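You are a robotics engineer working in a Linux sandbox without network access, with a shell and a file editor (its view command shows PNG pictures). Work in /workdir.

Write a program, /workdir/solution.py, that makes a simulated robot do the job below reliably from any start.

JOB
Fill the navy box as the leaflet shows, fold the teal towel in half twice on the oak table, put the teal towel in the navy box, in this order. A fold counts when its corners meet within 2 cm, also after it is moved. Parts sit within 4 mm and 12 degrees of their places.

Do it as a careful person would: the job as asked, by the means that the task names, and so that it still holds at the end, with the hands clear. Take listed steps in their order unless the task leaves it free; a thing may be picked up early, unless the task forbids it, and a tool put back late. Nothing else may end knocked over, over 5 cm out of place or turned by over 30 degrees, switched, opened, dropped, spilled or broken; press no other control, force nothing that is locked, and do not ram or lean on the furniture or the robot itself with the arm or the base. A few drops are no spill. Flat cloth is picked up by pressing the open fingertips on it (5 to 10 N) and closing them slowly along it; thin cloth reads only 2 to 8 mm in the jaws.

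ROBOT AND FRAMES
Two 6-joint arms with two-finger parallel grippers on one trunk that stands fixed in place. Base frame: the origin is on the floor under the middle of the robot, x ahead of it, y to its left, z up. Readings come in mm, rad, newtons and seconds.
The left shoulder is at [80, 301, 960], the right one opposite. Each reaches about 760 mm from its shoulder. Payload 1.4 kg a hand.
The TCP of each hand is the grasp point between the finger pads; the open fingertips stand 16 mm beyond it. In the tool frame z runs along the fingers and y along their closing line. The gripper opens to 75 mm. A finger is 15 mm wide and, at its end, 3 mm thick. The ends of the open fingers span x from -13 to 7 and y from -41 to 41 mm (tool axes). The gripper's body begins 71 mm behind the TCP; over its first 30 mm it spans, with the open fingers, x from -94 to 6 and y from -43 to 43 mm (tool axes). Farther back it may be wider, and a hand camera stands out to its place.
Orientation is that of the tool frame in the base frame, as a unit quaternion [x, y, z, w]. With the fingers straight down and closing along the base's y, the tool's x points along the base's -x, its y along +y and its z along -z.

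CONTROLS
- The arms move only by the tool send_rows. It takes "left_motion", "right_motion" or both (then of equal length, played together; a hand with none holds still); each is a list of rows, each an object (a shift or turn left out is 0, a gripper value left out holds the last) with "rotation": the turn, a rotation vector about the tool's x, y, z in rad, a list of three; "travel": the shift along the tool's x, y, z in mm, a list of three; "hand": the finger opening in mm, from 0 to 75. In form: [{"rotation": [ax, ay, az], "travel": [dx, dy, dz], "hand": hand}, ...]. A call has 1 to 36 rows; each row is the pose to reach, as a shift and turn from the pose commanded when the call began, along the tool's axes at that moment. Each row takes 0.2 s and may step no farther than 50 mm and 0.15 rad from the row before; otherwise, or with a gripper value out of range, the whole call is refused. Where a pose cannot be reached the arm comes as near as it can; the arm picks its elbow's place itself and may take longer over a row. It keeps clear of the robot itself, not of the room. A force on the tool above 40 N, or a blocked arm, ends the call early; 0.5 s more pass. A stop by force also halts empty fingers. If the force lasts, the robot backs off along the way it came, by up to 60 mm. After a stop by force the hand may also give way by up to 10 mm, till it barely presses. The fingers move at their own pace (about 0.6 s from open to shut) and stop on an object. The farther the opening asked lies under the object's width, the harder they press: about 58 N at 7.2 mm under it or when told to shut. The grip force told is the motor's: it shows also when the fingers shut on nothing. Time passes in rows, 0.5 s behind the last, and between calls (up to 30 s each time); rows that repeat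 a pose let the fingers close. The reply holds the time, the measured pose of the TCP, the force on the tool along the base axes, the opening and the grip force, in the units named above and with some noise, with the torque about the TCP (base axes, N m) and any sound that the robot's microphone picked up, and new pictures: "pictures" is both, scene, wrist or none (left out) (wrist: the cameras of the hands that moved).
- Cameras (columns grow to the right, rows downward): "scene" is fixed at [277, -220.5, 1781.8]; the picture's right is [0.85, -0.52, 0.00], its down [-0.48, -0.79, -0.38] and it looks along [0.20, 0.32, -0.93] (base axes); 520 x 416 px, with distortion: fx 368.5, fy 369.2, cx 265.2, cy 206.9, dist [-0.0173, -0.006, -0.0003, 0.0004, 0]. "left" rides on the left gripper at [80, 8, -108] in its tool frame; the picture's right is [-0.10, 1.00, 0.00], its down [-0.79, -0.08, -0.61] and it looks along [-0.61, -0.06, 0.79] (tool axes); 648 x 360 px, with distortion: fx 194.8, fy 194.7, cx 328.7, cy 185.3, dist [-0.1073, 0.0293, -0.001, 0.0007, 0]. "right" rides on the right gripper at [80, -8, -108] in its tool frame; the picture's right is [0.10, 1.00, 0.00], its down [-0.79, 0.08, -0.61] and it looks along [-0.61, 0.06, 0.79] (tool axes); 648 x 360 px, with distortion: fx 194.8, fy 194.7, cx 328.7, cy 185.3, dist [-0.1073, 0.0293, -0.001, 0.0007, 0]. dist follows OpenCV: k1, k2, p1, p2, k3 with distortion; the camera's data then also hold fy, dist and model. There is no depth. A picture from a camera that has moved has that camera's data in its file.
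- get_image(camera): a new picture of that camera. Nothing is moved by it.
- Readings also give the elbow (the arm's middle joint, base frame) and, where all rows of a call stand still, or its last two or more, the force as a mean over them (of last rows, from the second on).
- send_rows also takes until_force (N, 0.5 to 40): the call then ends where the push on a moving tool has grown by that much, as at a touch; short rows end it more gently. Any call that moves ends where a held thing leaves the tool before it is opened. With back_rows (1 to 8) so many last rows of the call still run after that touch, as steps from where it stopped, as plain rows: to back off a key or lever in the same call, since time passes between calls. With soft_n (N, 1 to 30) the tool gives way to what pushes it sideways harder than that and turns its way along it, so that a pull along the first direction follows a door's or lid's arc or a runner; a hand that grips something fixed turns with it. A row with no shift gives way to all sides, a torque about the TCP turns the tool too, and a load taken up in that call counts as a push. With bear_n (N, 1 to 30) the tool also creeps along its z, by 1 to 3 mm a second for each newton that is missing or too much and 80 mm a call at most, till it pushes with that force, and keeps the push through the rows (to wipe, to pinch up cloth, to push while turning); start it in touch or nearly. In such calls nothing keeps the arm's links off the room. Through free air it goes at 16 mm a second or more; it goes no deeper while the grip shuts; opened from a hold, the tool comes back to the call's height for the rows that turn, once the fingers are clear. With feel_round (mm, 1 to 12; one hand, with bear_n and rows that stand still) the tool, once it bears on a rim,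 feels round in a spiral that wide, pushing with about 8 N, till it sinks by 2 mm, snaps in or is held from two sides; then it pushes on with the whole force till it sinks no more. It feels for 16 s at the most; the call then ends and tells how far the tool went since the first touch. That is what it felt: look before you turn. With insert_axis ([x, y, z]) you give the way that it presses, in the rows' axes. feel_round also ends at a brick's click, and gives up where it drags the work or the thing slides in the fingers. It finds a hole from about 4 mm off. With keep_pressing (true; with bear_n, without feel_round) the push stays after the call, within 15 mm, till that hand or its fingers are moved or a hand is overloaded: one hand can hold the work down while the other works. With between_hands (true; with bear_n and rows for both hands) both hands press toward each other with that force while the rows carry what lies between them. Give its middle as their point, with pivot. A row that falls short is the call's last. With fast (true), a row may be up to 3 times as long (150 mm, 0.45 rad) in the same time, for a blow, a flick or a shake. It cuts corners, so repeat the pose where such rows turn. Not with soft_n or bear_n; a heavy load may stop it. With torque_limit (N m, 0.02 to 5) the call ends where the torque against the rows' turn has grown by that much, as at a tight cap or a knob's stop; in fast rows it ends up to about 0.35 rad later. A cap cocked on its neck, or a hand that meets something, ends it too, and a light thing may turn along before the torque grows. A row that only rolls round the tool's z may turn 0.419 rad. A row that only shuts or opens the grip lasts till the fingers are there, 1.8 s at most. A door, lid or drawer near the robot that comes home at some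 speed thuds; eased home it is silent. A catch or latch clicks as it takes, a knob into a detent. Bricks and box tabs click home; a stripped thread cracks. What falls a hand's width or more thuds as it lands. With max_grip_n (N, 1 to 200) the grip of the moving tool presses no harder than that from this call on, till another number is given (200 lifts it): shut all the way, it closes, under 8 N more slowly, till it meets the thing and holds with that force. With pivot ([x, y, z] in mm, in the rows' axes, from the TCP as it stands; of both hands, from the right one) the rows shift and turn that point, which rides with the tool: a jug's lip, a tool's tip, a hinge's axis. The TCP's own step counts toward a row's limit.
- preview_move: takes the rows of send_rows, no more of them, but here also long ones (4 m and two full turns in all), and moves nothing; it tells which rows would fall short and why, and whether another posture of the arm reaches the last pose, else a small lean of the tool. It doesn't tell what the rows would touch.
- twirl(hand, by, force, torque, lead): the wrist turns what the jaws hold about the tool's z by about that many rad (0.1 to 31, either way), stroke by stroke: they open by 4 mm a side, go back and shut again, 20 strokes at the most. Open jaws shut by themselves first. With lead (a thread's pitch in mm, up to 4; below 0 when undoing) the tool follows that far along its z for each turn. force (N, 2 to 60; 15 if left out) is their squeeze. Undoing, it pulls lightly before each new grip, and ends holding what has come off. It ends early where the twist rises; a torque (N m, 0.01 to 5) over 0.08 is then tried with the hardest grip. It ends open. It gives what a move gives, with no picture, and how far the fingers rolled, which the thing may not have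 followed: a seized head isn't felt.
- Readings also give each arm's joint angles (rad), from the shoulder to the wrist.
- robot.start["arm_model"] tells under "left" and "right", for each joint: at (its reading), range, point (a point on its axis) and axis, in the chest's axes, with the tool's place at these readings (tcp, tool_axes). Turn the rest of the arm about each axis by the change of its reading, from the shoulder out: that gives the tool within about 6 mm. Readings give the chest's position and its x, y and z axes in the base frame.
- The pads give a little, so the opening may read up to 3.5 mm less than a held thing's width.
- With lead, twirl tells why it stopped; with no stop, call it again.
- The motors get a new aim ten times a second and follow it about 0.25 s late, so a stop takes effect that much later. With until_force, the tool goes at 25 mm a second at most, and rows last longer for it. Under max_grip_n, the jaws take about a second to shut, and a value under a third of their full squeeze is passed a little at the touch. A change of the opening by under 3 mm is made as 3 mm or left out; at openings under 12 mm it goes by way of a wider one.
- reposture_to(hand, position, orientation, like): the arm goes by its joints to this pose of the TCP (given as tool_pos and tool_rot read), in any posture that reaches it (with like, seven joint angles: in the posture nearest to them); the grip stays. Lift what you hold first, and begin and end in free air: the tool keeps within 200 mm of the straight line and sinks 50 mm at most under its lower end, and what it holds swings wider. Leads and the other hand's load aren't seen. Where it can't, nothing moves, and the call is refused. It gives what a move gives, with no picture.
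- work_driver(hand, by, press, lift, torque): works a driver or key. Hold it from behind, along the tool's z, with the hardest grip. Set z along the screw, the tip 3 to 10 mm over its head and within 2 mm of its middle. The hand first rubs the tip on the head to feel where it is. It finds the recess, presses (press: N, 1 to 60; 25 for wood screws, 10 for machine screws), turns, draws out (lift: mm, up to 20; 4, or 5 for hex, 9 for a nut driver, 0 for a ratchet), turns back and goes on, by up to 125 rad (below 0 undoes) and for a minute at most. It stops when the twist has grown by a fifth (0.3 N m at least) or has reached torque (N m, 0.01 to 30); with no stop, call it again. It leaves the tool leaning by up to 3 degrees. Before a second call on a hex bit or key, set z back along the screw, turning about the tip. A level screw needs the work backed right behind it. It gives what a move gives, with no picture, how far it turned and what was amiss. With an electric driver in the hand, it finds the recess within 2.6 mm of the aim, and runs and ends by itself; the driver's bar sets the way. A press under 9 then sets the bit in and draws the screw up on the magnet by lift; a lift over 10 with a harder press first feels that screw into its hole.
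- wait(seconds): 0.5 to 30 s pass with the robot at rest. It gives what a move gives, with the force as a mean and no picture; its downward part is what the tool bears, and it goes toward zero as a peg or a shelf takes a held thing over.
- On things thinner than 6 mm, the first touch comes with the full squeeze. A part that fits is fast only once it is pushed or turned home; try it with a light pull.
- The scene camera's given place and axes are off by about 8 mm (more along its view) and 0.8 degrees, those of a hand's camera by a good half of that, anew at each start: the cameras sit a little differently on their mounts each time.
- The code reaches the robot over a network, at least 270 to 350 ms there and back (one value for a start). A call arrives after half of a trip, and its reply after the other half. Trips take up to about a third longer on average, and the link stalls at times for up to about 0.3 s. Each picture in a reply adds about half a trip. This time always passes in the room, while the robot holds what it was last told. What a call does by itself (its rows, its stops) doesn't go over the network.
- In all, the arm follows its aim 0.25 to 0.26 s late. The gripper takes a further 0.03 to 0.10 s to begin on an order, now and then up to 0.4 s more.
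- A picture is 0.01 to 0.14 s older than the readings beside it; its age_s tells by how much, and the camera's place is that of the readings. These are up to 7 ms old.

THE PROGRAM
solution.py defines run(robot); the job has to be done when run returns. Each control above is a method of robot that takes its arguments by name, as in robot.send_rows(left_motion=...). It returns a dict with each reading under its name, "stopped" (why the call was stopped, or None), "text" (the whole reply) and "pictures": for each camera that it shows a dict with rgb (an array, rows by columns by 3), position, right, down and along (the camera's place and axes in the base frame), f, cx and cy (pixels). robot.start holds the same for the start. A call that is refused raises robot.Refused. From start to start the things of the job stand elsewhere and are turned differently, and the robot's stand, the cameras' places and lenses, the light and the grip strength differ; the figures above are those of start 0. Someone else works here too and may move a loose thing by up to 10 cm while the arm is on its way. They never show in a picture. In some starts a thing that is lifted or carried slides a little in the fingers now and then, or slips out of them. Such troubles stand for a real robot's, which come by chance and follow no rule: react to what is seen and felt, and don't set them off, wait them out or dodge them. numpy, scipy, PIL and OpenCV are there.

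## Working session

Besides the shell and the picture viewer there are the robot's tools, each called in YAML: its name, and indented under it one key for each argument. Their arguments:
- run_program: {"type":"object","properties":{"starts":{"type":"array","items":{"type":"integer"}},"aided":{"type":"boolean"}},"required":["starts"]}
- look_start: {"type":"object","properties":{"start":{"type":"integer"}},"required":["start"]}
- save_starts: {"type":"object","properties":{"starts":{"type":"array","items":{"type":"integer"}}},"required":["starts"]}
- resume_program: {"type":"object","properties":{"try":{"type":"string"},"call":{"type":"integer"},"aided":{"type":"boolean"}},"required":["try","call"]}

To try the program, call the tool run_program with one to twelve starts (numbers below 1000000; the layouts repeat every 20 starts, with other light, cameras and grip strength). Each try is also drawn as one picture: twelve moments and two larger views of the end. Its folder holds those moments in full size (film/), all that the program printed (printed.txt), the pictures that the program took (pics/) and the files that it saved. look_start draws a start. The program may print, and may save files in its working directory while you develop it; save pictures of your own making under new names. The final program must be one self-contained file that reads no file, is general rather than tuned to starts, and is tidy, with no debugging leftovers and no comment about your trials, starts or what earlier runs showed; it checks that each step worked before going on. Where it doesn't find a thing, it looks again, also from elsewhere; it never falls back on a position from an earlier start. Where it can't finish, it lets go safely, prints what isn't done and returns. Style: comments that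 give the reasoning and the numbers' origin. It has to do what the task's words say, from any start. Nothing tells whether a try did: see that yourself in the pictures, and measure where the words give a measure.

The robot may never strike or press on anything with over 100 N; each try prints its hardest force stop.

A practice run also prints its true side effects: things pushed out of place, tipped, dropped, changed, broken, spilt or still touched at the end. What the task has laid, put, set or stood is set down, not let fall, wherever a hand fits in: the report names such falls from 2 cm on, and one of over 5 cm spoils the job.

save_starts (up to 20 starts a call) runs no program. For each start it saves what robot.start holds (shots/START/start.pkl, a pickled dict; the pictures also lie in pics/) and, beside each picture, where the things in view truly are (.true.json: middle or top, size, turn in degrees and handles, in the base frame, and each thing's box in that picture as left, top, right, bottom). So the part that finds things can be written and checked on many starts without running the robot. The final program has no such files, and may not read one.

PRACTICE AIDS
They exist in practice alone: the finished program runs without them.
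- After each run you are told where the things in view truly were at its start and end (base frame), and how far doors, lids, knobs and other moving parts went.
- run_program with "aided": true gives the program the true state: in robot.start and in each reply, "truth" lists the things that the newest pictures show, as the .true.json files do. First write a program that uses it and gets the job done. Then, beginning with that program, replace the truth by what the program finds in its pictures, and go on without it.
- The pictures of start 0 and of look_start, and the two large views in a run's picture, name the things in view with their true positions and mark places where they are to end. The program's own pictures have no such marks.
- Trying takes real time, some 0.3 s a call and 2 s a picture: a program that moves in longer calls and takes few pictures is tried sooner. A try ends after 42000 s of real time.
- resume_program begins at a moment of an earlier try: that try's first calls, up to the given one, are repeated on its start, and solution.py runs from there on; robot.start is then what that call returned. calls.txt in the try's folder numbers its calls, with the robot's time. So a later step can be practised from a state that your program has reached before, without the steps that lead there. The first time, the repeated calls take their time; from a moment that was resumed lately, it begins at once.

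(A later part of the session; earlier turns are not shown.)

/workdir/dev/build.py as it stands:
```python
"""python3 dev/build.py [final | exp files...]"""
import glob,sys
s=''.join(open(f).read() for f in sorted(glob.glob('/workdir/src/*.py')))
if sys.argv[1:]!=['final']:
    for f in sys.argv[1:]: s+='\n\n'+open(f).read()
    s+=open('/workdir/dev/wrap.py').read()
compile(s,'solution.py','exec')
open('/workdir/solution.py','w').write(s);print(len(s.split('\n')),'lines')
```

```bash
cd /workdir && ls && ls src dev exp && wc -l src/*
```

```text
dev
exp
pics
runs
shots
solution.py
src
start0
view
dev:
A.pkl
b.sh
base0.py
blkposes.pkl
build.py
cam0.py
col.py
ed.py
fit0.py
fit1.py
fit2.py
fr.py
g.sh
held.py
ideal.py
kin0.py
lag.py
leaf.py
lib.py
mont.py
pics.py
rep.py
show.py
summ.py
t_dry.py
t_find.py
t_plan.py
t_survey.py
t_towel.py
tips0.py
tips1.py
wrap.py
x.py

exp:
common.py
e1.py
e10.py
e11.py
e2.py
e3.py
e4.py
e5.py
e6.py
e7.py
e8.py
e9.py
full.py
p.py
r.py
t0.py
t1.py
t2.py
trace.py

src:
00_head.py
10_geometry.py
20_view.py
25_things.py
30_survey.py
35_find.py
40_rig.py
50_bench.py
60_balls.py
65_parts.py
70_block.py
75_cloth.py
80_towel.py
90_run.py
    13 src/00_head.py
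   160 src/10_geometry.py
   243 src/20_view.py
    78 src/25_things.py
   203 src/30_survey.py
   114 src/35_find.py
   245 src/40_rig.py
   214 src/50_bench.py
   146 src/60_balls.py
   230 src/65_parts.py
   146 src/70_block.py
   185 src/75_cloth.py
   235 src/80_towel.py
    35 src/90_run.py
  2247 total
```

```bash
cd /workdir && cat src/90_run* && cat src/80_towel*
```

```text
# ---------------------------------------------------------------- the job

def steps(bench, carrier):
    """The steps in their order, each with the words for it."""
    def bring_block():
        if carrier.needed():
            Balls(bench).free_middle_cup()
            carrier.bring()

    return ([("look round", bench.look_round), ("bring the block within reach", bring_block)]
            + [(f"box the {colour} ball", lambda colour=colour: Balls(bench).box(colour)) for colour in BALL_CUPS]
            + [(f"box {part.name}", lambda part=part: Parts(bench).box(part)) for part in PARTS]
            + [("clear the towel", carrier.put_aside),
               ("fold the towel twice and lay it in the box", lambda: Folder(bench).finish())])


def run(robot):
    bench = Bench(robot)
    carrier = Carrier(bench)
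    job = steps(bench, carrier)
    tidying = [(f"empty the {side} hand", arm.set_down) for side, arm in bench.rig.arms.items()]
    tidying += [("put the block back", carrier.put_back), ("draw the arms back", bench.park)]
    undone = []
    for k, (words, step) in enumerate(job + tidying):
        # The job's steps have their order, so none is begun after one that failed.
        if undone and k < len(job):
            undone.append(words)
            continue
        try:
            step()
        except (Trouble, robot.Refused) as trouble:
            undone.append(f"{words} ({trouble})")
    print("Not done: " + "; ".join(undone) if undone else "Done.")


# ---------------------------------------------------------------- folding the towel

def tilted(spot, tilt):
    return spot @ Pose(R=about_x(tilt))


class Folder:
    """Folds the towel and lays it in the bay. Its frames have x away from the robot."""

    STRETCH = 12.0  # the hands pull this far apart, so that the hem between them hangs straight
    # Turning two layers over pushes the inner one 2 cm beyond the outer (pi times the thickness),
    # and carrying the stack draws its lowest layer back by 1 cm. So the first fold lays its upper
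    # layer this far to the right, and the second stops this far short.
    SHEAR = 7.0
    SHORT = 12.0

    def __init__(self, bench):
        self.bench, self.rig = bench, bench.rig
        self.frame, self.size = bench.towel, TOWEL_SIZE  # the oblong round the towel
        self.pinches = []

    def find(self):
        """Look for the towel anew. An arm may hide a part of it, so the fullest outline counts."""
        best = None
        for view in self.bench.overviews():
            outline = cloth_outline(view, 2 * LAYER)
            if outline and (best is None or outline[2] > best[2]):
                best = outline
            if best and best[2] > 0.85:
                break
        if best is None:
            raise Trouble("cannot find the towel")
        self.frame, self.size, _ = best

    def corner(self, pinch):
        """The near corner on a pinch's side, in the towel's frame."""
        return np.r_[self.size * [-0.5, -0.5 * pinch.inward], LAYER * pinch.layers / 2]

    def hover(self, pinch, depths):
        corner = self.frame @ Pose(self.corner(pinch))
        if not pinch.plan(corner, depths):
            raise Trouble("the towel lies out of reach")
        pose = pinch.astride(pinch.spot(corner), pinch.opening).raised(70)
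        pinch.arm.travel(pinch.arm.eased(pose), pinch.opening)

    def sight(self, pinch):
        """The pose of the corner below a hovering hand, as that arm's readings need it."""
        view = pinch.arm.look()
        seen = cloth_corner(view, self.frame, self.corner(pinch), 30)
        if seen is None:
            raise Lost
        return Pose(pinch.arm.needs(view, seen), self.frame.R)

    def take(self, pinch, depths):
        self.hover(pinch, depths)
        corner = self.sight(pinch)
        if not pinch.plan(corner, depths):
            raise Trouble("the towel lies out of reach")
        self.pinches.append(pinch)
        pinch.take(corner)
        return pinch.spot(corner)

    def carry(self, poses, speed, offsets=None):
        """Move the pinches as one through these poses, each at its offset. After a stop that
        leaves the cloth in the fingers, they go on from where they are."""
        way, offsets = paced(through(poses), speed), offsets or [np.zeros(3)]
        tracks = {pinch.arm: pinch.rows([pose @ Pose(offset) for pose in way])
                  for pinch, offset in zip(self.pinches, offsets)}
        for _ in range(3):
            whole = self.rig.play({arm: (rows, 0) for arm, rows in tracks.items()})
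            if not all(pinch.held() for pinch in self.pinches):
                raise Lost
            if whole:
                return
            reached = sum(np.linalg.norm(np.array(rows) - arm.joints, axis=1) for arm, rows in tracks.items()).argmin()
            tracks = {arm: rows[reached:] for arm, rows in tracks.items()}

    def let_go(self, *steps):
        self.rig.play({pinch.arm: pinch.release(*steps) for pinch in self.pinches})
        self.rig.play({pinch.arm: pinch.rise() for pinch in self.pinches})
        self.pinches = []

    def put_down(self):
        """Give up: what the hands still hold is laid down where they took it."""
        tracks = {pinch.arm: (pinch.arm.line(pinch.arm.wanted, pinch.rows([pinch.origin.raised(12)])[0], 14), 0)
                  for pinch in self.pinches if pinch.held()}
        if tracks:
            self.rig.play(tracks)
        if self.pinches:
            self.let_go((52, 0, 0))

    def bed(self):
        """Where the once folded towel's near edge is to lie: square to the box, between box and
        block, and no nearer than the box's wall, which is sure to be on the table."""
        bench = self.bench
        corners = bench.box.inv() @ (bench.block @ (BLOCK_SIZE * [[0.5, -0.5, 0], [-0.5, -0.5, 0]]))
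        x, y, _ = bench.box @ [-BOX_SIZE[0] / 2, (BOX_SIZE[1] / 2 + corners[:, 1].min()) / 2, 0]
        return Pose([max(x, 285), y + 10, TABLE_Z], about_z(bench.box.yaw))

    def foot(self, guess, reach):
        """The frame of the hanging towel's lower edge, as it lies on the table, or None.
        Each hand's camera sights the corner on its side."""
        frame, ends, shifts = (guess @ Pose([70, 0, 0])).at_height(TABLE_Z), [], []
        for pinch in self.pinches:
            view, corner = pinch.arm.look(), np.array([-70, -pinch.inward * TOWEL_SIZE[1] / 2, LAYER / 2])
            seen = cloth_corner(view, frame, corner, reach)
            if seen is not None:
                ends.append(pinch.arm.needs(view, seen))
                shifts.append((ends[-1] - frame @ corner) * [1, 1, 0])
        if len(ends) == 2:
            return between(*ends).at_height(guess.p[2])
        return guess.shifted(shifts[0]) if ends else None

    def first_fold(self):
        """Both hands lift the near edge till the towel hangs. They set the other edge down
        toward the robot, lay the lower half out ahead of it and bring their edge back on top."""
        pinches = [Pinch(self.rig.left, -1, 1), Pinch(self.rig.right, 1, 1)]
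        for pinch in pinches:
            self.take(pinch, (12, 26, 40))
        ends = [pinch.tip - self.frame.R[:, 0] * pinch.inset[0] for pinch in pinches]
        start, bed = (frame.at_height(pinches[0].level) for frame in (between(*ends), self.bed()))

        def way(frame, *points):
            return [frame @ Pose([x, 0, z]) for x, z in points]

        def carry(poses, speed, stretch=self.STRETCH):
            half = (norm(ends[0] - ends[1]) + stretch) / 2
            self.carry(poses, speed, [[pinch.inset[0], -pinch.inward * half, 0] for pinch in pinches])
            return poses[-1:]

        last = carry(way(start, (0, 0), (0, 30)), 15, 0.0)
        last = carry(last + way(start, (40, 120), (90, 200), (70, 262), (40, 285)) + way(bed, (-57, 285)), 28)
        self.rig.robot.wait(seconds=1.5)  # the swinging dies down
        last = carry(last + way(bed, (-57, 245), (-22, 222), (33, 195), (98, 145)), 14)
        # The cameras see little behind the hands, so the foot may only show on the way back.
        foot, reach = bed @ Pose([20, -10, 0]), 90
        for points in (((92, 125), (76, 115), (54, 98)), ((34, 76),), ()):
            seen = self.foot(foot, reach)
            if seen is not None:
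                foot, reach = seen, 40
            if points:
                last = carry(last + way(foot, *points), 14)
        if reach > 40:
            raise Lost
        middle = (pinches[0].inset[1] + pinches[1].inset[1]) / 2
        carry(last + way(foot @ Pose([0, middle - self.SHEAR, 0], about_z(-0.018)), (12, 50), (0, 20), (0, 14)), 8)
        # Each pinch leaves an arch that holds 12 mm of cloth; the inner fingers stroke it out.
        self.let_go((56, 0, 0), (56, 0, -7), (20, 36, -7), (30, 36, 22))

    def second_fold(self):
        """One hand takes the strip's left end and turns it over onto the right end."""
        ends = [self.frame @ Pose([-70, y, 0]) for y in (190, -110)]
        pinch = next((pinch for pinch in (Pinch(arm, -1, 2) for arm in self.rig.arms.values())
                      if all(pinch.plan(end, (60,)) for end in ends)), Pinch(self.rig.left, -1, 2))
        arm = pinch.arm
        self.bench.make_way_for(arm)
        start = self.take(pinch, (60,))
        right = np.array([-70, -190, LAYER])

        def goal(corner):
            return (Pose(corner, start.R) @ Pose(pinch.inset * [1, -1, 1] + [3, self.SHORT, 0])).at_height(pinch.level)

        def arc(degrees, tilt):
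            angle, radius = math.radians(degrees), norm(end.p - start.p) / 2
            return tilted(start.blend(end, (1 - math.cos(angle)) / 2).raised(0.9 * radius * math.sin(angle)), tilt)

        end = goal(self.frame @ right)
        way = [arc(0, pinch.steepest), arc(10, pinch.steepest), arc(30, 0.31), arc(55, 0.25), arc(75, 0.2),
               arc(95, 0.2), arc(115, 0.2), arc(130, 0.2)]
        self.carry(way, 14)
        view = arm.look()
        seen = cloth_corner(view, self.frame, right, 30)
        if seen is not None:
            end = goal(arm.needs(view, seen))
        self.carry(way[-1:] + [arc(155, 0.2), tilted(end.raised(30), 0.2), tilted(end.raised(16), 0.2)], 10)
        self.let_go((40, -32, 0))

    def lay_in_box(self):
        """The stack is pinched at its open end, which keeps its corners together. It is carried
        hanging, and laid down from the bay's left side to its right."""
        bench = self.bench
        pinch = Pinch(bench.filler, 1, 4)
        bench.make_way_for(pinch.arm)
        start = self.take(pinch, (60,))

        def way(frame, *points):
            return [tilted(frame @ Pose([0, y, z]), tilt) for y, z, tilt in points]

        last = way(start, (0, 0, pinch.steepest), (3, 30, 0.4), (30, 110, 0.26), (50, 190, 0.17))
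        self.carry(last, 14)
        for _ in range(4):
            before = bench.box
            box = bench.watch(pinch.arm, "box")[1] or before
            if len(last) == 2 and norm(box.p - before.p) < 10:
                break
            last = last[-1:] + way(self.bay(pinch, box), (124, 190, 0.17))
            self.carry(last, 20)
        self.carry(last[-1:] + way(self.bay(pinch, box), (116, 126, 0.17), (78, 96, 0.2), (25, 55, 0.24), (0, 22, 0.24)), 11)
        self.let_go((66, 0, 0))

    def bay(self, pinch, box):
        """The spot at which a pinch has the stack in the middle of the bay."""
        return pinch.spot(box @ Pose(BAY_MIDDLE - [*TOWEL_SIZE / 4, 0])).at_height(TABLE_Z + BOX_FLOOR + 8)

    def boxed(self):
        """Whether the towel's outline lies within the bay (196 by 238 mm), as far as can be seen."""
        corners = self.bench.box.inv() @ (self.frame @ (np.r_[self.size, 0] * grid(1, 1) / 2))
        return within(corners, BAY_MIDDLE[:2], (216, 258)).all()

    def finish(self):
        """The towel's outline tells which step is due, and so whether the last one worked.
        Halved, a side comes out up to 2 cm longer, for the bend and the wavy hem."""
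        for _ in range(9):
            self.find()
            halved = self.size < TOWEL_SIZE / 2 + [22, 35]
            if halved.all() and not self.boxed():
                self.bench.find_again("box")
            if self.boxed():
                return
            try:
                if halved.all():
                    self.lay_in_box()
                elif self.size[1] < TOWEL_SIZE[1] - 70:
                    raise Trouble("the towel lies crumpled")
                elif halved[0]:
                    self.second_fold()
                else:
                    self.first_fold()
            except Lost:
                pass
            finally:
                self.put_down()
        raise Trouble("the towel could not be handled")
```

```bash
cd /workdir && cat src/75_cloth* && cat src/70_block*
```

```text
# ---------------------------------------------------------------- seeing and holding cloth

class Lost(Exception):
    """The towel is not where it was thought to be, or no longer in the fingers."""


def rim_of_cloth(inner, outer):
    """Green less 0.9 of red is zero on wood, lit or shaded, so shadows make no edge."""
    step = (inner - outer) @ [-0.9, 1.0, 0.0]
    return step * 2, is_teal(inner) & ~is_teal(outer) & ~is_pale(outer) & (step > 10)


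def with_stripes(teal, cell):
    """A map of teal cells, with the towel's white stripes (13 mm wide) filled in."""
    span = 2 * round(11 / cell) + 1
    return cv2.morphologyEx(np.uint8(teal), cv2.MORPH_CLOSE, np.ones((span, span), np.uint8)) > 0


def cloth_outline(view, rise):
    """The smallest oblong round the cloth in a picture, `rise` over the table: its pose, with x
    away from the robot, its size and the share of it that is filled. None if there is too little."""
    teal = ndimage.binary_opening(is_teal(view.colours(view.project(TABLE_MAP + UP * rise))), np.ones((2, 2)))
    patches = ndimage.label(with_stripes(teal, CELL))[0]
    cells = TABLE_MAP[patches == np.bincount(patches[patches > 0], minlength=1).argmax()]
    if not 0.15 < len(cells) * CELL ** 2 / TOWEL_SIZE.prod() < 1.3:
        return None
    middle, size, degrees = cv2.minAreaRect(np.float32(cells[:, :2]))
    quarters = round(degrees / 90)
    size = np.array(size)[::-1 if quarters % 2 else 1] + CELL / 2
    pose = Pose([*middle, TABLE_Z], about_z(math.radians(degrees - 90 * quarters)))
    return pose, size, len(cells) * CELL ** 2 / size.prod()


def cloth_corner(view, frame, corner, reach):
    """A corner of the towel's outline, or None. It is sought within reach of `corner`, which is
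    given in a frame that has the towel round its origin."""
    signs = np.sign(corner[:2])
    # Roughly, it is where cloth fills a square and bare strips lie beyond two of its sides.
    offsets, at = (grid(size, 2.0).reshape(size + 1, -1, 3) for size in (reach + 40, 40))
    offsets = offsets * [*signs, 1]
    points = frame @ (corner + offsets)
    pixels = view.project(points)
    shown, cloth = view.inside(pixels) & ~view.behind_hand(points), with_stripes(is_teal(view.colours(pixels)), 2.0)
    shares = np.array([cv2.filter2D(np.float32(layer & shown), -1, np.float32(area / area.sum()))[20:-20, 20:-20]
                       for layer, area in ((cloth, within(at, -13, (26, 26))),
                                           (~cloth, within(at, (4, -20), (8, 40))),
                                           (~cloth, within(at, (-20, 9), (40, 18))))])
    score = shares.sum(0) * (shares.min(0) > 0.6)
    if score.max() < 2.3:
        return None
    rough = corner + offsets[20:-20, 20:-20].reshape(-1, 3)[score.argmax()]

    def draw(values):
        """The two edges up to 6 cm from the corner; values are its shift and their turns."""
        tip = rough + [values[0], values[1], 0]
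        edges = []
        for axis, angle in enumerate(values[2:]):
            along, out = (about_z(angle)[:, k] * signs[k] for k in (axis, 1 - axis))
            edges.append(Outline.line(tip - along * 6, tip - along * 60, 24, out))
        return Outline.joined(edges).placed(frame).drawn(view)

    fit = fit_edges(view, draw, [4, 4, 0.08, 0.08], rim_of_cloth, (8, 4, 2))
    return frame @ (rough + [fit.values[0], fit.values[1], 0])


def between(left, right):
    """The level pose midway between two points, with its y toward the left one."""
    return Pose((left + right) / 2, about_z(math.atan2(right[0] - left[0], left[1] - right[1])))


def through(poses):
    """A path through these poses."""
    def path(share):
        k = min(int(share * (len(poses) - 1)), len(poses) - 2)
        return poses[k].blend(poses[k + 1], share * (len(poses) - 1) - k)
    return path


class Pinch:
    """One hand's hold on a side edge of the towel. The inner finger presses on the cloth and
    stands still, so that the rest lies as it lay, while the outer one sweeps the edge up to it.
    The hand is placed by a spot: a level pose at the inner fingertip, facing away from the robot."""

    # By the number of layers: the opening, how far in the inner finger stands, the push (N) and
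    # the steepest tilt. The hand tilts so that the outer finger is on the table, below them all.
    WAYS = {1: (40.0, 36.0, 7.0, 0.07), 2: (54.0, 46.0, 9.0, 0.42), 4: (75.0, 66.0, 10.0, 0.48)}
    STIFFNESS = 0.7  # N for each mm that the aim lies beyond a touch

    def __init__(self, arm, inward, layers):
        self.arm, self.inward, self.layers = arm, inward, layers  # inward: 1 or -1, along the spot's y
        self.lean = self.heading = 0.0
        self.inset = None  # from the towel's near corner to the inner fingertip
        self.origin = None  # the spot where it took hold
        self.opening, self.bite, self.push, self.steepest = self.WAYS[layers]
        self.step = 0.8 * layers * LAYER if layers > 1 else 1.0  # a finger squeezes a pile by a fifth
        self.level = TABLE_Z + max(4.0, layers * LAYER / 2 + 1)
        self.width = {1: 4.0, 2: 8.0, 4: 12.0}[layers]

    def finger(self, opening):
        """The inner fingertip's lowest corner, in the tool's frame."""
        return np.array([6.0 if self.lean > 0.05 else -4.0, self.inward * opening / 2, 16.0])

    @property
    def tip(self):
        return self.arm.pose @ self.finger(self.width)

    def pose(self, spot, tilt=0.0, opening=None):
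        R = spot.R @ about_z(self.heading) @ about_x(self.inward * tilt) @ hand_axes(0, self.lean)
        return holding(spot.p, R, self.finger(opening or self.width))

    def astride(self, spot, opening):
        opening = max(opening, self.width + 3)
        tilt = min(math.asin(min(self.step / opening, 1)), self.steepest)
        return self.pose(spot.at_height(TABLE_Z + max(4, opening * math.sin(tilt) + 1)), tilt, opening)

    def spot(self, corner):
        """Where the inner finger belongs, for the pose of the towel's corner."""
        return (corner @ Pose(self.inset)).at_height(self.level)

    def plan(self, corner, depths):
        """Choose how far behind the corner to pinch, with a lean and a heading that the arm can
        take there. Tells whether there are any."""
        ways = itertools.product(depths, np.arange(-0.6, 0.7, 0.05), (0.0, 0.2, -0.2, 0.4, -0.4, 0.6, -0.6))
        for depth, self.lean, self.heading in sorted(
                ways, key=lambda way: way[0] / 15 + abs(way[1] - 0.2) + 4 * abs(way[2])):
            self.inset = np.array([depth, self.inward * self.bite * math.cos(self.heading), 0])
            spot = self.spot(corner)
            poses = self.astride(spot, self.opening), self.astride(spot, 0)
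            if min(map(self.arm.slack, poses)) > REACH_MARGIN:
                return True
        return False

    def held(self):
        return 1.4 < self.arm.opening < self.width + 8

    def take(self, corner):
        """Come down beside the corner, press and close."""
        arm, spot = self.arm, self.spot(corner)
        self.origin, start = spot, self.astride(spot, self.opening)
        arm.move(start.raised(42), 20)
        arm.settle(start.raised(42), 1.5, 9)
        arm.move(start.raised(-3), 10)
        for _ in range(2):
            if arm.force[2] < self.push - 1.2:
                arm.droop[5] -= (self.push - arm.force[2]) / self.STIFFNESS
                arm.play([arm.wanted] * 2)
        self.inset = (corner.inv() @ (arm.pose @ self.finger(arm.opening))) * [1, 1, 0]
        # Fingers that have stopped high stand on something else, and must not close.
        if arm.pose.p[2] < start.p[2] + 9:
            droop = arm.droop
            # The robot stops if the cloth slips a little as it bunches up; then go on closing.
            for _ in range(3):
                openings = list(np.arange(arm.opening - 4, 3, -4)) + [0, 0]
                arm.droop = droop
                if arm.play([arm.row(self.astride(spot, opening).raised(-3)) for opening in openings],
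                            openings, max_grip_n=200):
                    break
        arm.droop = np.zeros(6)
        if not self.held():
            raise Lost

    def rows(self, spots):
        """Rows for spots that may be tilted about their x."""
        tilts = [math.asin(spot.R[2, 1]) for spot in spots]
        poses = [self.pose(spot @ Pose(R=about_x(-tilt)), tilt) for spot, tilt in zip(spots, tilts)]
        return [self.arm.row(self.arm.eased(pose, self.finger(self.width), 0.02)) for pose in poses]

    def release(self, *steps):
        """A track that lets go. Each step gives the opening, and how far the inner finger is by
        then to have gone outward and up."""
        arm = self.arm
        start = arm.rig.survey.tool(arm.side, arm.wanted)
        away = unit(start.R[:, 1] * [1, 1, 0]) * -self.inward
        steps = np.array([(self.width, 0, 0), *steps], float)
        openings, outs, ups = np.vstack([np.linspace(a, b, 5)[1:] for a, b in zip(steps, steps[1:])]).T
        poses = [start.shifted(away * ((opening - self.width) / 2 + out) + UP * up)
                 for opening, out, up in zip(openings, outs, ups)]
        return [arm.row(arm.eased(pose, margin=0.0)) for pose in poses], openings

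    def rise(self):
        """A track that lifts the open fingers clear."""
        arm = self.arm
        return arm.line(arm.wanted, arm.row(arm.eased(arm.pose.raised(80))), 15), None


# ---------------------------------------------------------------- the block

class Carrier:
    """No arm reaches both the block and the box. So one arm carries the block to the open
    towel, where the other reaches it, and puts it back when it is empty."""

    OPENING = 44.0  # one finger in the middle cup, the other outside: 22 mm of wood between

    def __init__(self, bench):
        self.bench = bench
        self.home = None  # where the block stood before it was first taken

    @property
    def arm(self):
        return self.bench.fetcher

    def grasp(self, *places):
        """The lean needed to hold the block at all these places, and the tool's pose on it."""
        for lean in np.radians([0, 6, -6, 12, 18, 24]):
            grasp = holding(np.array([2.0 + 8 * lean, 59.0, 9.5]), hand_axes(0, lean), FINGERTIP)
            if all(self.arm.slack((place @ grasp).raised(lift)) > REACH_MARGIN + 0.03
                   for place in places for lift in (0, 45)):
                return abs(lean), grasp
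        return math.inf, None

    def effort(self, place):
        """How hard it is to empty the block at this place."""
        bench = self.bench
        costs = [part.axes(bench.filler, place, bench.box)[0] for part in (PARTS[5], PARTS[4], PARTS[0])]
        return sum(costs) / 2 if max(costs) == math.inf else sum(costs) / 2 + min(
            sum(ball_axes(arm, place @ cup)[0] for arm in (bench.filler, bench.fetcher)) for cup in BLOCK_CUPS[:2]) / 2

    def sweeps_a_ball(self, start, end):
        loose = [ball for ball in self.bench.balls.values()
                 if not within(start.inv() @ ball, 0, BLOCK_SIZE[:2])]
        return any(box_distance(ball, start.blend(end, share), -BLOCK_SIZE / 2, BLOCK_SIZE * [0.5, 0.5, 3]) < BALL_R + 6
                   for ball in loose for share in np.linspace(0.1, 1, 10))

    def station(self):
        """The best place for the block: well on the towel and clear of the box."""
        bench = self.bench
        corners = BLOCK_SIZE * [[0.5, 0.5, 0], [0.5, -0.5, 0], [-0.5, 0.5, 0], [-0.5, -0.5, 0]]
        best = (math.inf, None)
        for swing in np.radians([0, -20, 20, -40, 40]):
            for x in (0, -25, 25, -50, -75, -95):
                for y in np.arange(-100, 101, 25):
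                    place = Pose(bench.towel @ [x, y, LAYER], about_z(bench.box.yaw + swing))
                    cost = 0.3 * abs(swing) + 0.003 * abs(x + 25) + 0.5 * self.sweeps_a_ball(bench.block, place)
                    if cost < best[0] and np.abs(bench.box.inv() @ (place @ corners))[:, 1].min() > BOX_SIZE[1] / 2 + 30:
                        cost += self.grasp(bench.block, place)[0]
                        if cost < best[0]:
                            best = min(best, (cost + self.effort(place), place), key=lambda option: option[0])
        if best[1] is None:
            raise Trouble("no place for the block is within reach of both arms")
        return best[1]

    def held(self):
        return 19 < self.arm.opening < 30

    def carry(self, goal):
        """One go at carrying the block; wherever it ends, it is set down and let go."""
        bench, arm = self.bench, self.arm

        def above(block):
            grasp = self.grasp(block, goal)[1]
            if grasp is None:
                raise Trouble("the block stands out of reach")
            return (block @ grasp).raised(45)

        _, here = bench.visit(arm, "block", above, self.OPENING)
        if here is None:
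            return
        self.home = self.home or bench.block
        taken = above(here).raised(-45)
        arm.move(taken.raised(20), 14)
        arm.settle(taken.raised(20), 1.5, 9)
        if not arm.approach(taken, 5, 2.5):
            arm.move(taken.raised(45), 12)
            return
        arm.grip(0, max_grip_n=200)
        # It is carried just clear of the towel's edge, so that a slip does no harm.
        start, lift = bench.block, 68 if self.sweeps_a_ball(bench.block, goal) else 24
        hold = arm.pose.inv() @ here
        reached = start
        for share in (0, 0, 0.3, 0.65, 1):
            pose = start.blend(goal, share).at_height(TABLE_Z + lift) @ hold.inv()
            if not (self.held() and arm.move(pose, 22 if share else 7, 0)):
                break
            reached = start.blend(goal, share)
            arm.settle(pose, 3.0)
            hold = self.in_hand(hold)
        else:
            arm.move(goal.raised(7) @ hold.inv(), 6)
            arm.settle(goal.raised(7) @ hold.inv(), 3.0)
        if self.held():
            # As the table takes the weight, the droop goes out of the arm. Wood on wood strikes
            # hard, so this is done at 12 mm a second.
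            reached = bench.landmark("block", arm.pose @ hold).pose
            arm.droop = np.zeros(6)
            arm.play(arm.line(inverse(arm.side, arm.aim), arm.row(reached @ hold.inv()), 2.5), 0)
        arm.droop = np.zeros(6)
        arm.grip(self.OPENING)
        arm.move(arm.pose.raised(45), 12)
        bench.marks["block"] = bench.landmark("block", reached)
        for colour, ball in bench.balls.items():
            if within(start.inv() @ ball, 0, BLOCK_SIZE[:2]):
                bench.balls[colour] = bench.block @ (start.inv() @ ball)
        if bench.watch(arm, "block")[1] is None:
            bench.find_again("block")

    def in_hand(self, hold):
        """The block tips a little in the fingers; see how it now hangs from the tool."""
        view = self.arm.look()
        sighting = Landmark(block_edges, view.tool @ hold).spot(view, 6, 3)
        return view.tool.inv() @ view.pose @ sighting[0].inv() if sighting else hold

    def move_to(self, goal, close_enough):
        for _ in range(4):
            self.carry(goal)
            gap = self.bench.block.twist_to(goal)
            if norm(gap[3:5]) < close_enough and abs(gap[2]) < 0.12:
                return
        raise Trouble("the block could not be carried")

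    def needed(self):
        return self.effort(self.bench.block) > 1.5

    def bring(self):
        self.move_to(self.station(), 15)

    def put_aside(self):
        """Take the block off the towel, to beside its home: the hands need 7 cm at either end of
        the towel, between it and the box or the block."""
        bench = self.bench
        home = self.home or bench.block
        lack = BOX_SIZE[1] / 2 + TOWEL_SIZE[1] + 140 + BLOCK_SIZE[1] / 2 - (bench.box.inv() @ home.p)[1]
        places = [home.shifted(bench.box.R @ [x, share * max(lack, 0), 0]) for share in (1, 0.6, 0) for x in (0, -25)]
        place = next((place for place in places if self.grasp(bench.block, place)[1]), home)
        if norm(place.p - bench.block.p) > 15:
            self.move_to(place, 15)

    def put_back(self):
        if self.home is not None:
            self.move_to(self.home, 12)
```

```bash
cd /workdir && cat exp/t0.py exp/t2.py exp/trace.py exp/full.py dev/b.sh dev/rep.py dev/g.sh dev/wrap.py; cat exp/p.py
```

```text
def truec():
    t=_REC.truth.get('teal towel');return None if not t else np.array(t[0]['own_corners'])+OFF
def tc(frame=None):
    C=truec()
    if C is None: return ''
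    if frame is not None: C=Pose(frame.p*[1,1,0]+[0,0,740],frame.R).inv()@C
    return str(np.round(C).astype(int).tolist()).replace(' ','')+f" top{_REC.truth['teal towel'][0]['top_z']-740:.0f}"
OFF=np.zeros(3)
def setoff(bench):
    """truth -> survey frame, from box and block"""
    global OFF
    OFF=np.mean([bench.marks[k].pose.p-_REC.truth[n][0]['centre'] for k,n in(('box','navy box'),('block','wooden stock block')) if n in _REC.truth],0)*[1,1,0];bench.OFF=OFF
def resume(path,robot):
    global OFF
    s=restore('/workdir/runs/'+path+'.pkl');f=s[0] if isinstance(s,tuple) else s;b=getattr(f,'bench',f);b.rig.robot=robot;OFF=getattr(b,'OFF',OFF)
    return s
def rel(a):
    C=truec();d=np.round(C-C[2]).astype(int);sp=max(norm((C[i]-C[j])[:2]) for i,j in a)
    return f"NL{d[0,:2].tolist()} NR{d[1,:2].tolist()} FL{d[3,:2].tolist()} z{np.round(C[:,2]-740).astype(int).tolist()} ** {sp:.0f}".replace(', ',',')
F1=[(0,3),(1,2)];F2=list(itertools.combinations(range(4),2))
_take=Pinch.take
def take(self,corner):
    C=truec();e=np.zeros(3) if C is None else min(C-corner.p,key=lambda v:norm(v[:2]))
    try: _take(self,corner)
    finally: say(' take',self.arm.side[0],self.layers,'err',e[:2].round(),'inset',self.inset[:2].round(),'tip',(corner.inv()@self.tip)[:2].round(),'op',self.arm.opening,'F',self.arm.force[2].round(),f'{self.lean:.2f}/{self.heading}')
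Pinch.take=take
_foot=Folder.foot
def foot(self,guess,reach):
    r=_foot(self,guess,reach);C=truec();fr=r or guess
    say(' foot',None if r is None else (self.bed().inv()@r.p)[:2].round(),'' if C is None else np.round(fr.inv()@C[[3,2]])[:,:2].tolist());return r
Folder.foot=foot
import functools as _ft
def _brief(x):
    if isinstance(x,Pose): return f'P{np.round(x.p,1)}y{math.degrees(x.yaw):.1f}'
    if isinstance(x,Arm): return x.side
    if isinstance(x,Part): return x.name
    if isinstance(x,View): return 'v'
    if isinstance(x,(tuple,list)): return '('+','.join(map(_brief,x))+')'
    if isinstance(x,dict): return '{'+','.join(f'{k}:{_brief(v)}' for k,v in x.items())+'}'
    if isinstance(x,np.ndarray): return str(np.round(x,1).tolist())
    if isinstance(x,float): return f'{x:.2f}'
    return 'f' if callable(x) else str(x)[:30]
def trace(cls,*names,extra=None):
    for name in names:
        def mk(f,name):
            def g(self,*a,**k):
                r=f(self,*a,**k);say(cls.__name__+'.'+name,_brief(a),'->',_brief(r),extra(self,a,r) if extra else '');return r
            return g
        setattr(cls,name,mk(getattr(cls,name),name))
def near_truth(name,p):
    ts=_REC.seen.get(name) if hasattr(_REC,'seen') else None
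    if not ts: return ''
    t=min(ts,key=lambda t:norm(np.array(t['centre'])-p));return f"T{t['centre']}t{t['tilt']}z{t['foot_top_z']}"
_N={'box':'navy box','block':'wooden stock block'}
trace(Bench,'search','calibrate')
0 and trace(Bench,'watch',extra=lambda s,a,r:near_truth(_N[a[1]],np.zeros(3)))
trace(Survey,'sight_fingers')
trace(Balls,'pick','put')
trace(Balls,'look_again',extra=lambda s,a,r:near_truth(a[1]+' gift ball',np.zeros(3)))
trace(Parts,'take','insert',extra=lambda s,a,r:f'w{s.arm.opening}')
_peck=Parts.peck
def _pk(s,entry,tip):
    m=getattr(s,'miss',None);s.miss=None;r=_peck(s,entry,tip);say('   lastmiss',_brief(m),'tip',_brief(tip),r,'at',_brief(s.arm.pose@tip-entry@tip),'F',s.arm.force);return r
Parts.peck=_pk
trace(Carrier,'station','carry','needed','in_hand',extra=lambda s,a,r:near_truth(_N['block'],np.zeros(3))+f' droop{np.round(s.arm.droop[3:])} z{s.arm.pose.p[2]:.0f}')
trace(Arm,'anchor');trace(Arm,'approach',extra=lambda s,a,r:f'{_brief(s.pose.p-a[0].p)} {s.force} droop{_brief(s.droop[3:])}')
_th=tee_head
def tee_head(v,near,reach):
    r=_th(v,near,reach);say('   head',_brief(None if r is None else r-near));return r
_steps=steps
def steps(bench,carrier):
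    def wrap(w,s):
        def g():
            try: s()
            except Trouble as e: say('NOTE',w,e);raise
            if w=='look round' and _REC.truth: setoff(bench)
            tag={'look round':'look','bring the block within reach':'block','box the white ball':'balls','box ball marker':'parts','clear the towel':'filled'}.get(w)
            if tag: checkpoint(tag,(bench,carrier))
        return w,g
    return [wrap(*x) for x in _steps(bench,carrier)]
_find=Folder.find
def find(f):
    _find(f);C=truec();k=getattr(f,'k',0);f.k=k+1;ex=''
    if C is not None:
        if f.size[1]>300: ex=f'L{np.round(C[0]-C[3])[:2]} R{np.round(C[1]-C[2])[:2]} gap{(f.bench.box.inv()@C[1:3])[:,1].min()-125:.0f}' if f.size[0]<200 else ''
        else: ex=rel(F2)+(f' bay{(f.bench.box.inv()@f.frame.p-BAY_MIDDLE)[:2].round()}' if f.boxed() else '')
    say('NOTE towel',f.size.round(),ex);checkpoint(f't{k}',f)
Folder.find=find
_pd=Folder.put_down
def pd(f):
    if f.pinches: say('NOTE put_down',[p.arm.opening for p in f.pinches])
    _pd(f)
Folder.put_down=pd
cd /workdir && python3 dev/build.py exp/t0.py exp/t2.py exp/trace.py exp/full.py $@
"""python3 dev/rep.py run: brief report per start"""
import sys,glob,re
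for d in sorted(glob.glob(f'/workdir/runs/{sys.argv[1]}*')):
    T=open(d+'/out.txt').read().split('\n');o=[]
    for l in T:
        n=l[1:].split(' ')[0]
        if 'sight_fingers' in l: o.append('f'+l.split('-> ')[1].strip().replace(' ',''))
        elif 'lastmiss' in l: o.append('+' if 'True' in l else f'\n   {l[:130]}')
        elif '  ! ' in l: o.append(f'\n   {l[:110]}')
        elif 'approach' in l and 'False' in l: o.append(f'\n   {l[:130]}')
        elif ('Balls.pick' in l or 'Parts.' in l) and ('False' in l or '> None' in l): o.append(f'\n   {l[:90]}')
        elif 'Carrier.carry' in l: o.append('carry')
        elif ' take [' in l or ' take l' in l or ' take r' in l: o.append('op'+l.split(' op ')[1].split()[0])
        elif 'Balls.put' in l: o.append('b')
        elif 'Bench.search' in l: o.append('S'+n)
        elif 'Trouble' in l and 'raise' not in l or 'Error' in l or l.startswith('NOTE') or '] NOTE' in l: o.append('\n   '+l[:160])
        elif 'checkpoint' in l: o.append(l.split()[-1]+'@'+n)
    print(d.split('/')[-1],' '.join(o))
for d in runs/$1*; do echo $d; grep -v "^  \|Traceback\|checkpoint\|real\|^$" $d/out.txt | grep -v "${2:-zzzz}" | sed 's/array//g;s/  */ /g' | cut -c1-160; done


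# ================================================================ DEV WRAPPER (not in the final program)
import pickle as _pickle, sys as _sys, types as _types, traceback as _tb, os as _os, time as _time, builtins as _bi, io as _io
np.set_printoptions(precision=2, suppress=True, linewidth=200)
_out = None
def say(*a):
    global _out
    if _out is None: _out = open('out.txt', 'a')
    _bi.print(f'[{_REC.n} {_REC.clock:.0f}]', *a, file=_out); _out.flush()
class _P(_pickle.Pickler):
    def persistent_id(self, o):
        if isinstance(o, Rec): return 'robot'
        if isinstance(o, (type, _types.FunctionType)) and globals().get(getattr(o, '__name__', '')) is o and getattr(o, '__module__', None) == __name__: return 'g:' + o.__name__
class _U(_pickle.Unpickler):
    def persistent_load(self, k): return _REC if k == 'robot' else globals()[k[2:]]
def checkpoint(tag, state):
    _P(open(f'ck_{tag}.pkl', 'wb')).dump((_REC.n, state)); say('checkpoint', tag)
def restore(path):
    n, state = _U(open(path, 'rb')).load(); _REC.n = n
    return state
class Rec:
    def __init__(s, robot):
        s.r = robot; s.n = 0; s.start = robot.start; s.Refused = robot.Refused; s.clock = 0; s.truth = {}
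        s.f = open('log.pkl', 'wb'); s.note('start', {}, robot.start)
    def note(s, name, kw, r):
        s.clock = r.get('clock', s.clock)
        if r.get('pictures'):
            seen = {}
            for t in r.get('truth', []) or []:
                if 'top' in t: continue
                seen.setdefault(t['name'], []).append(t)
            s.truth.update(seen); s.seen = seen
        q = dict(r); q['pictures'] = {k: {**v, 'rgb': cv2.imencode('.png', v['rgb'])[1]} for k, v in (r.get('pictures') or {}).items()}
        _pickle.dump((s.n, name, kw, q), s.f); s.f.flush()
    def __getattr__(s, name):
        f = getattr(s.r, name)
        def g(**kw):
            r = f(**kw)
            if name != 'preview_move' or True: s.n += 1
            s.note(name, kw, r)
            if name == 'send_rows' and (r['stopped'] or 'out of reach' in r['text']):
                say('  !', r['stopped'], [l for l in r['text'].split('\n') if 'out of reach' in l])
            return r
        return g
_real_run = run
def run(robot):
    global _REC
    _REC = Rec(robot); t0 = _time.time()
    try: _real_run(_REC)
    except Exception: say(_tb.format_exc()); _bi.print(_tb.format_exc()[-400:])
    say('real', round(_time.time() - t0))
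def run(robot):
    f=resume('038_start19/ck_f1',robot);b=f.bench;rig=f.rig
    def track(p,spot,pts):
        return [p.arm.row(p.pose(spot@Pose([0,-p.inward*y,z]),t,o)) for y,z,o,t in pts],[o for _,_,o,_ in pts]
    def ramp(*keys,n=4):
        return [tuple(np.array(a)+(np.array(c)-a)*(k+1)/n) for a,c in zip(keys,keys[1:]) for k in range(n)]
    V={'wipe':ramp((0,18,4,0),(0,18,56,0),(0,11,56,0),(36,11,20,0),(36,40,30,0)),
       'tilt':ramp((0,18,4,0),(0,22,4,-.6),(0,22,44,-.6),(0,60,44,-.3),n=5),
       'press':ramp((0,18,4,0),(0,18,48,0),(0,40,48,0),(18,40,30,0),(18,9,30,0),(30,9,18,0),(30,40,18,0),n=3),
       'small':ramp((0,18,4,0),(0,18,44,0),(0,60,44,0))}
    for name,pts in V.items():
        if name=='small': Pinch.WAYS[1]=(28,24,7,.07)
        C=truec();ps=[Pinch(rig.left,-1,1),Pinch(rig.right,1,1)]
        for p,c in zip(ps,C):
            f.hover(p,(12,));p.arm.look();c=Pose(truec()[0 if p.inward<0 else 1],f.frame.R);p.plan(c,(12,))
            p.astride=(lambda p:lambda s,o:Pinch.astride(p,s,o).raised(5))(p);f.pinches.append(p);p.take(c)
        foot=between(C[3],C[2]).at_height(740);half=(norm(ps[0].tip-ps[1].tip)+12)/2;offs=[[12,half,0],[12,-half,0]]
        f.carry([foot.raised(10),foot@Pose([15,0,60]),foot@Pose([0,0,25]),foot.raised(18)],10,offs)
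        rig.play({p.arm:track(p,foot@Pose(o),pts) for p,o in zip(ps,offs)})
        rig.play({p.arm:p.rise() for p in ps});f.pinches=[];ps[0].arm.look();C=truec()
        say('==',name,'half',round(half),'len',round(norm(C[0]-C[1])),'L',(C[0]-C[3])[:2],'R',(C[1]-C[2])[:2],C[:,2]-740)
```

```bash
cd /workdir && sh dev/b.sh && python3 -c "import ast;ast.parse(open('solution.py').read())" && wc -l solution.py
```

```text
2401 lines
2400 solution.py
```

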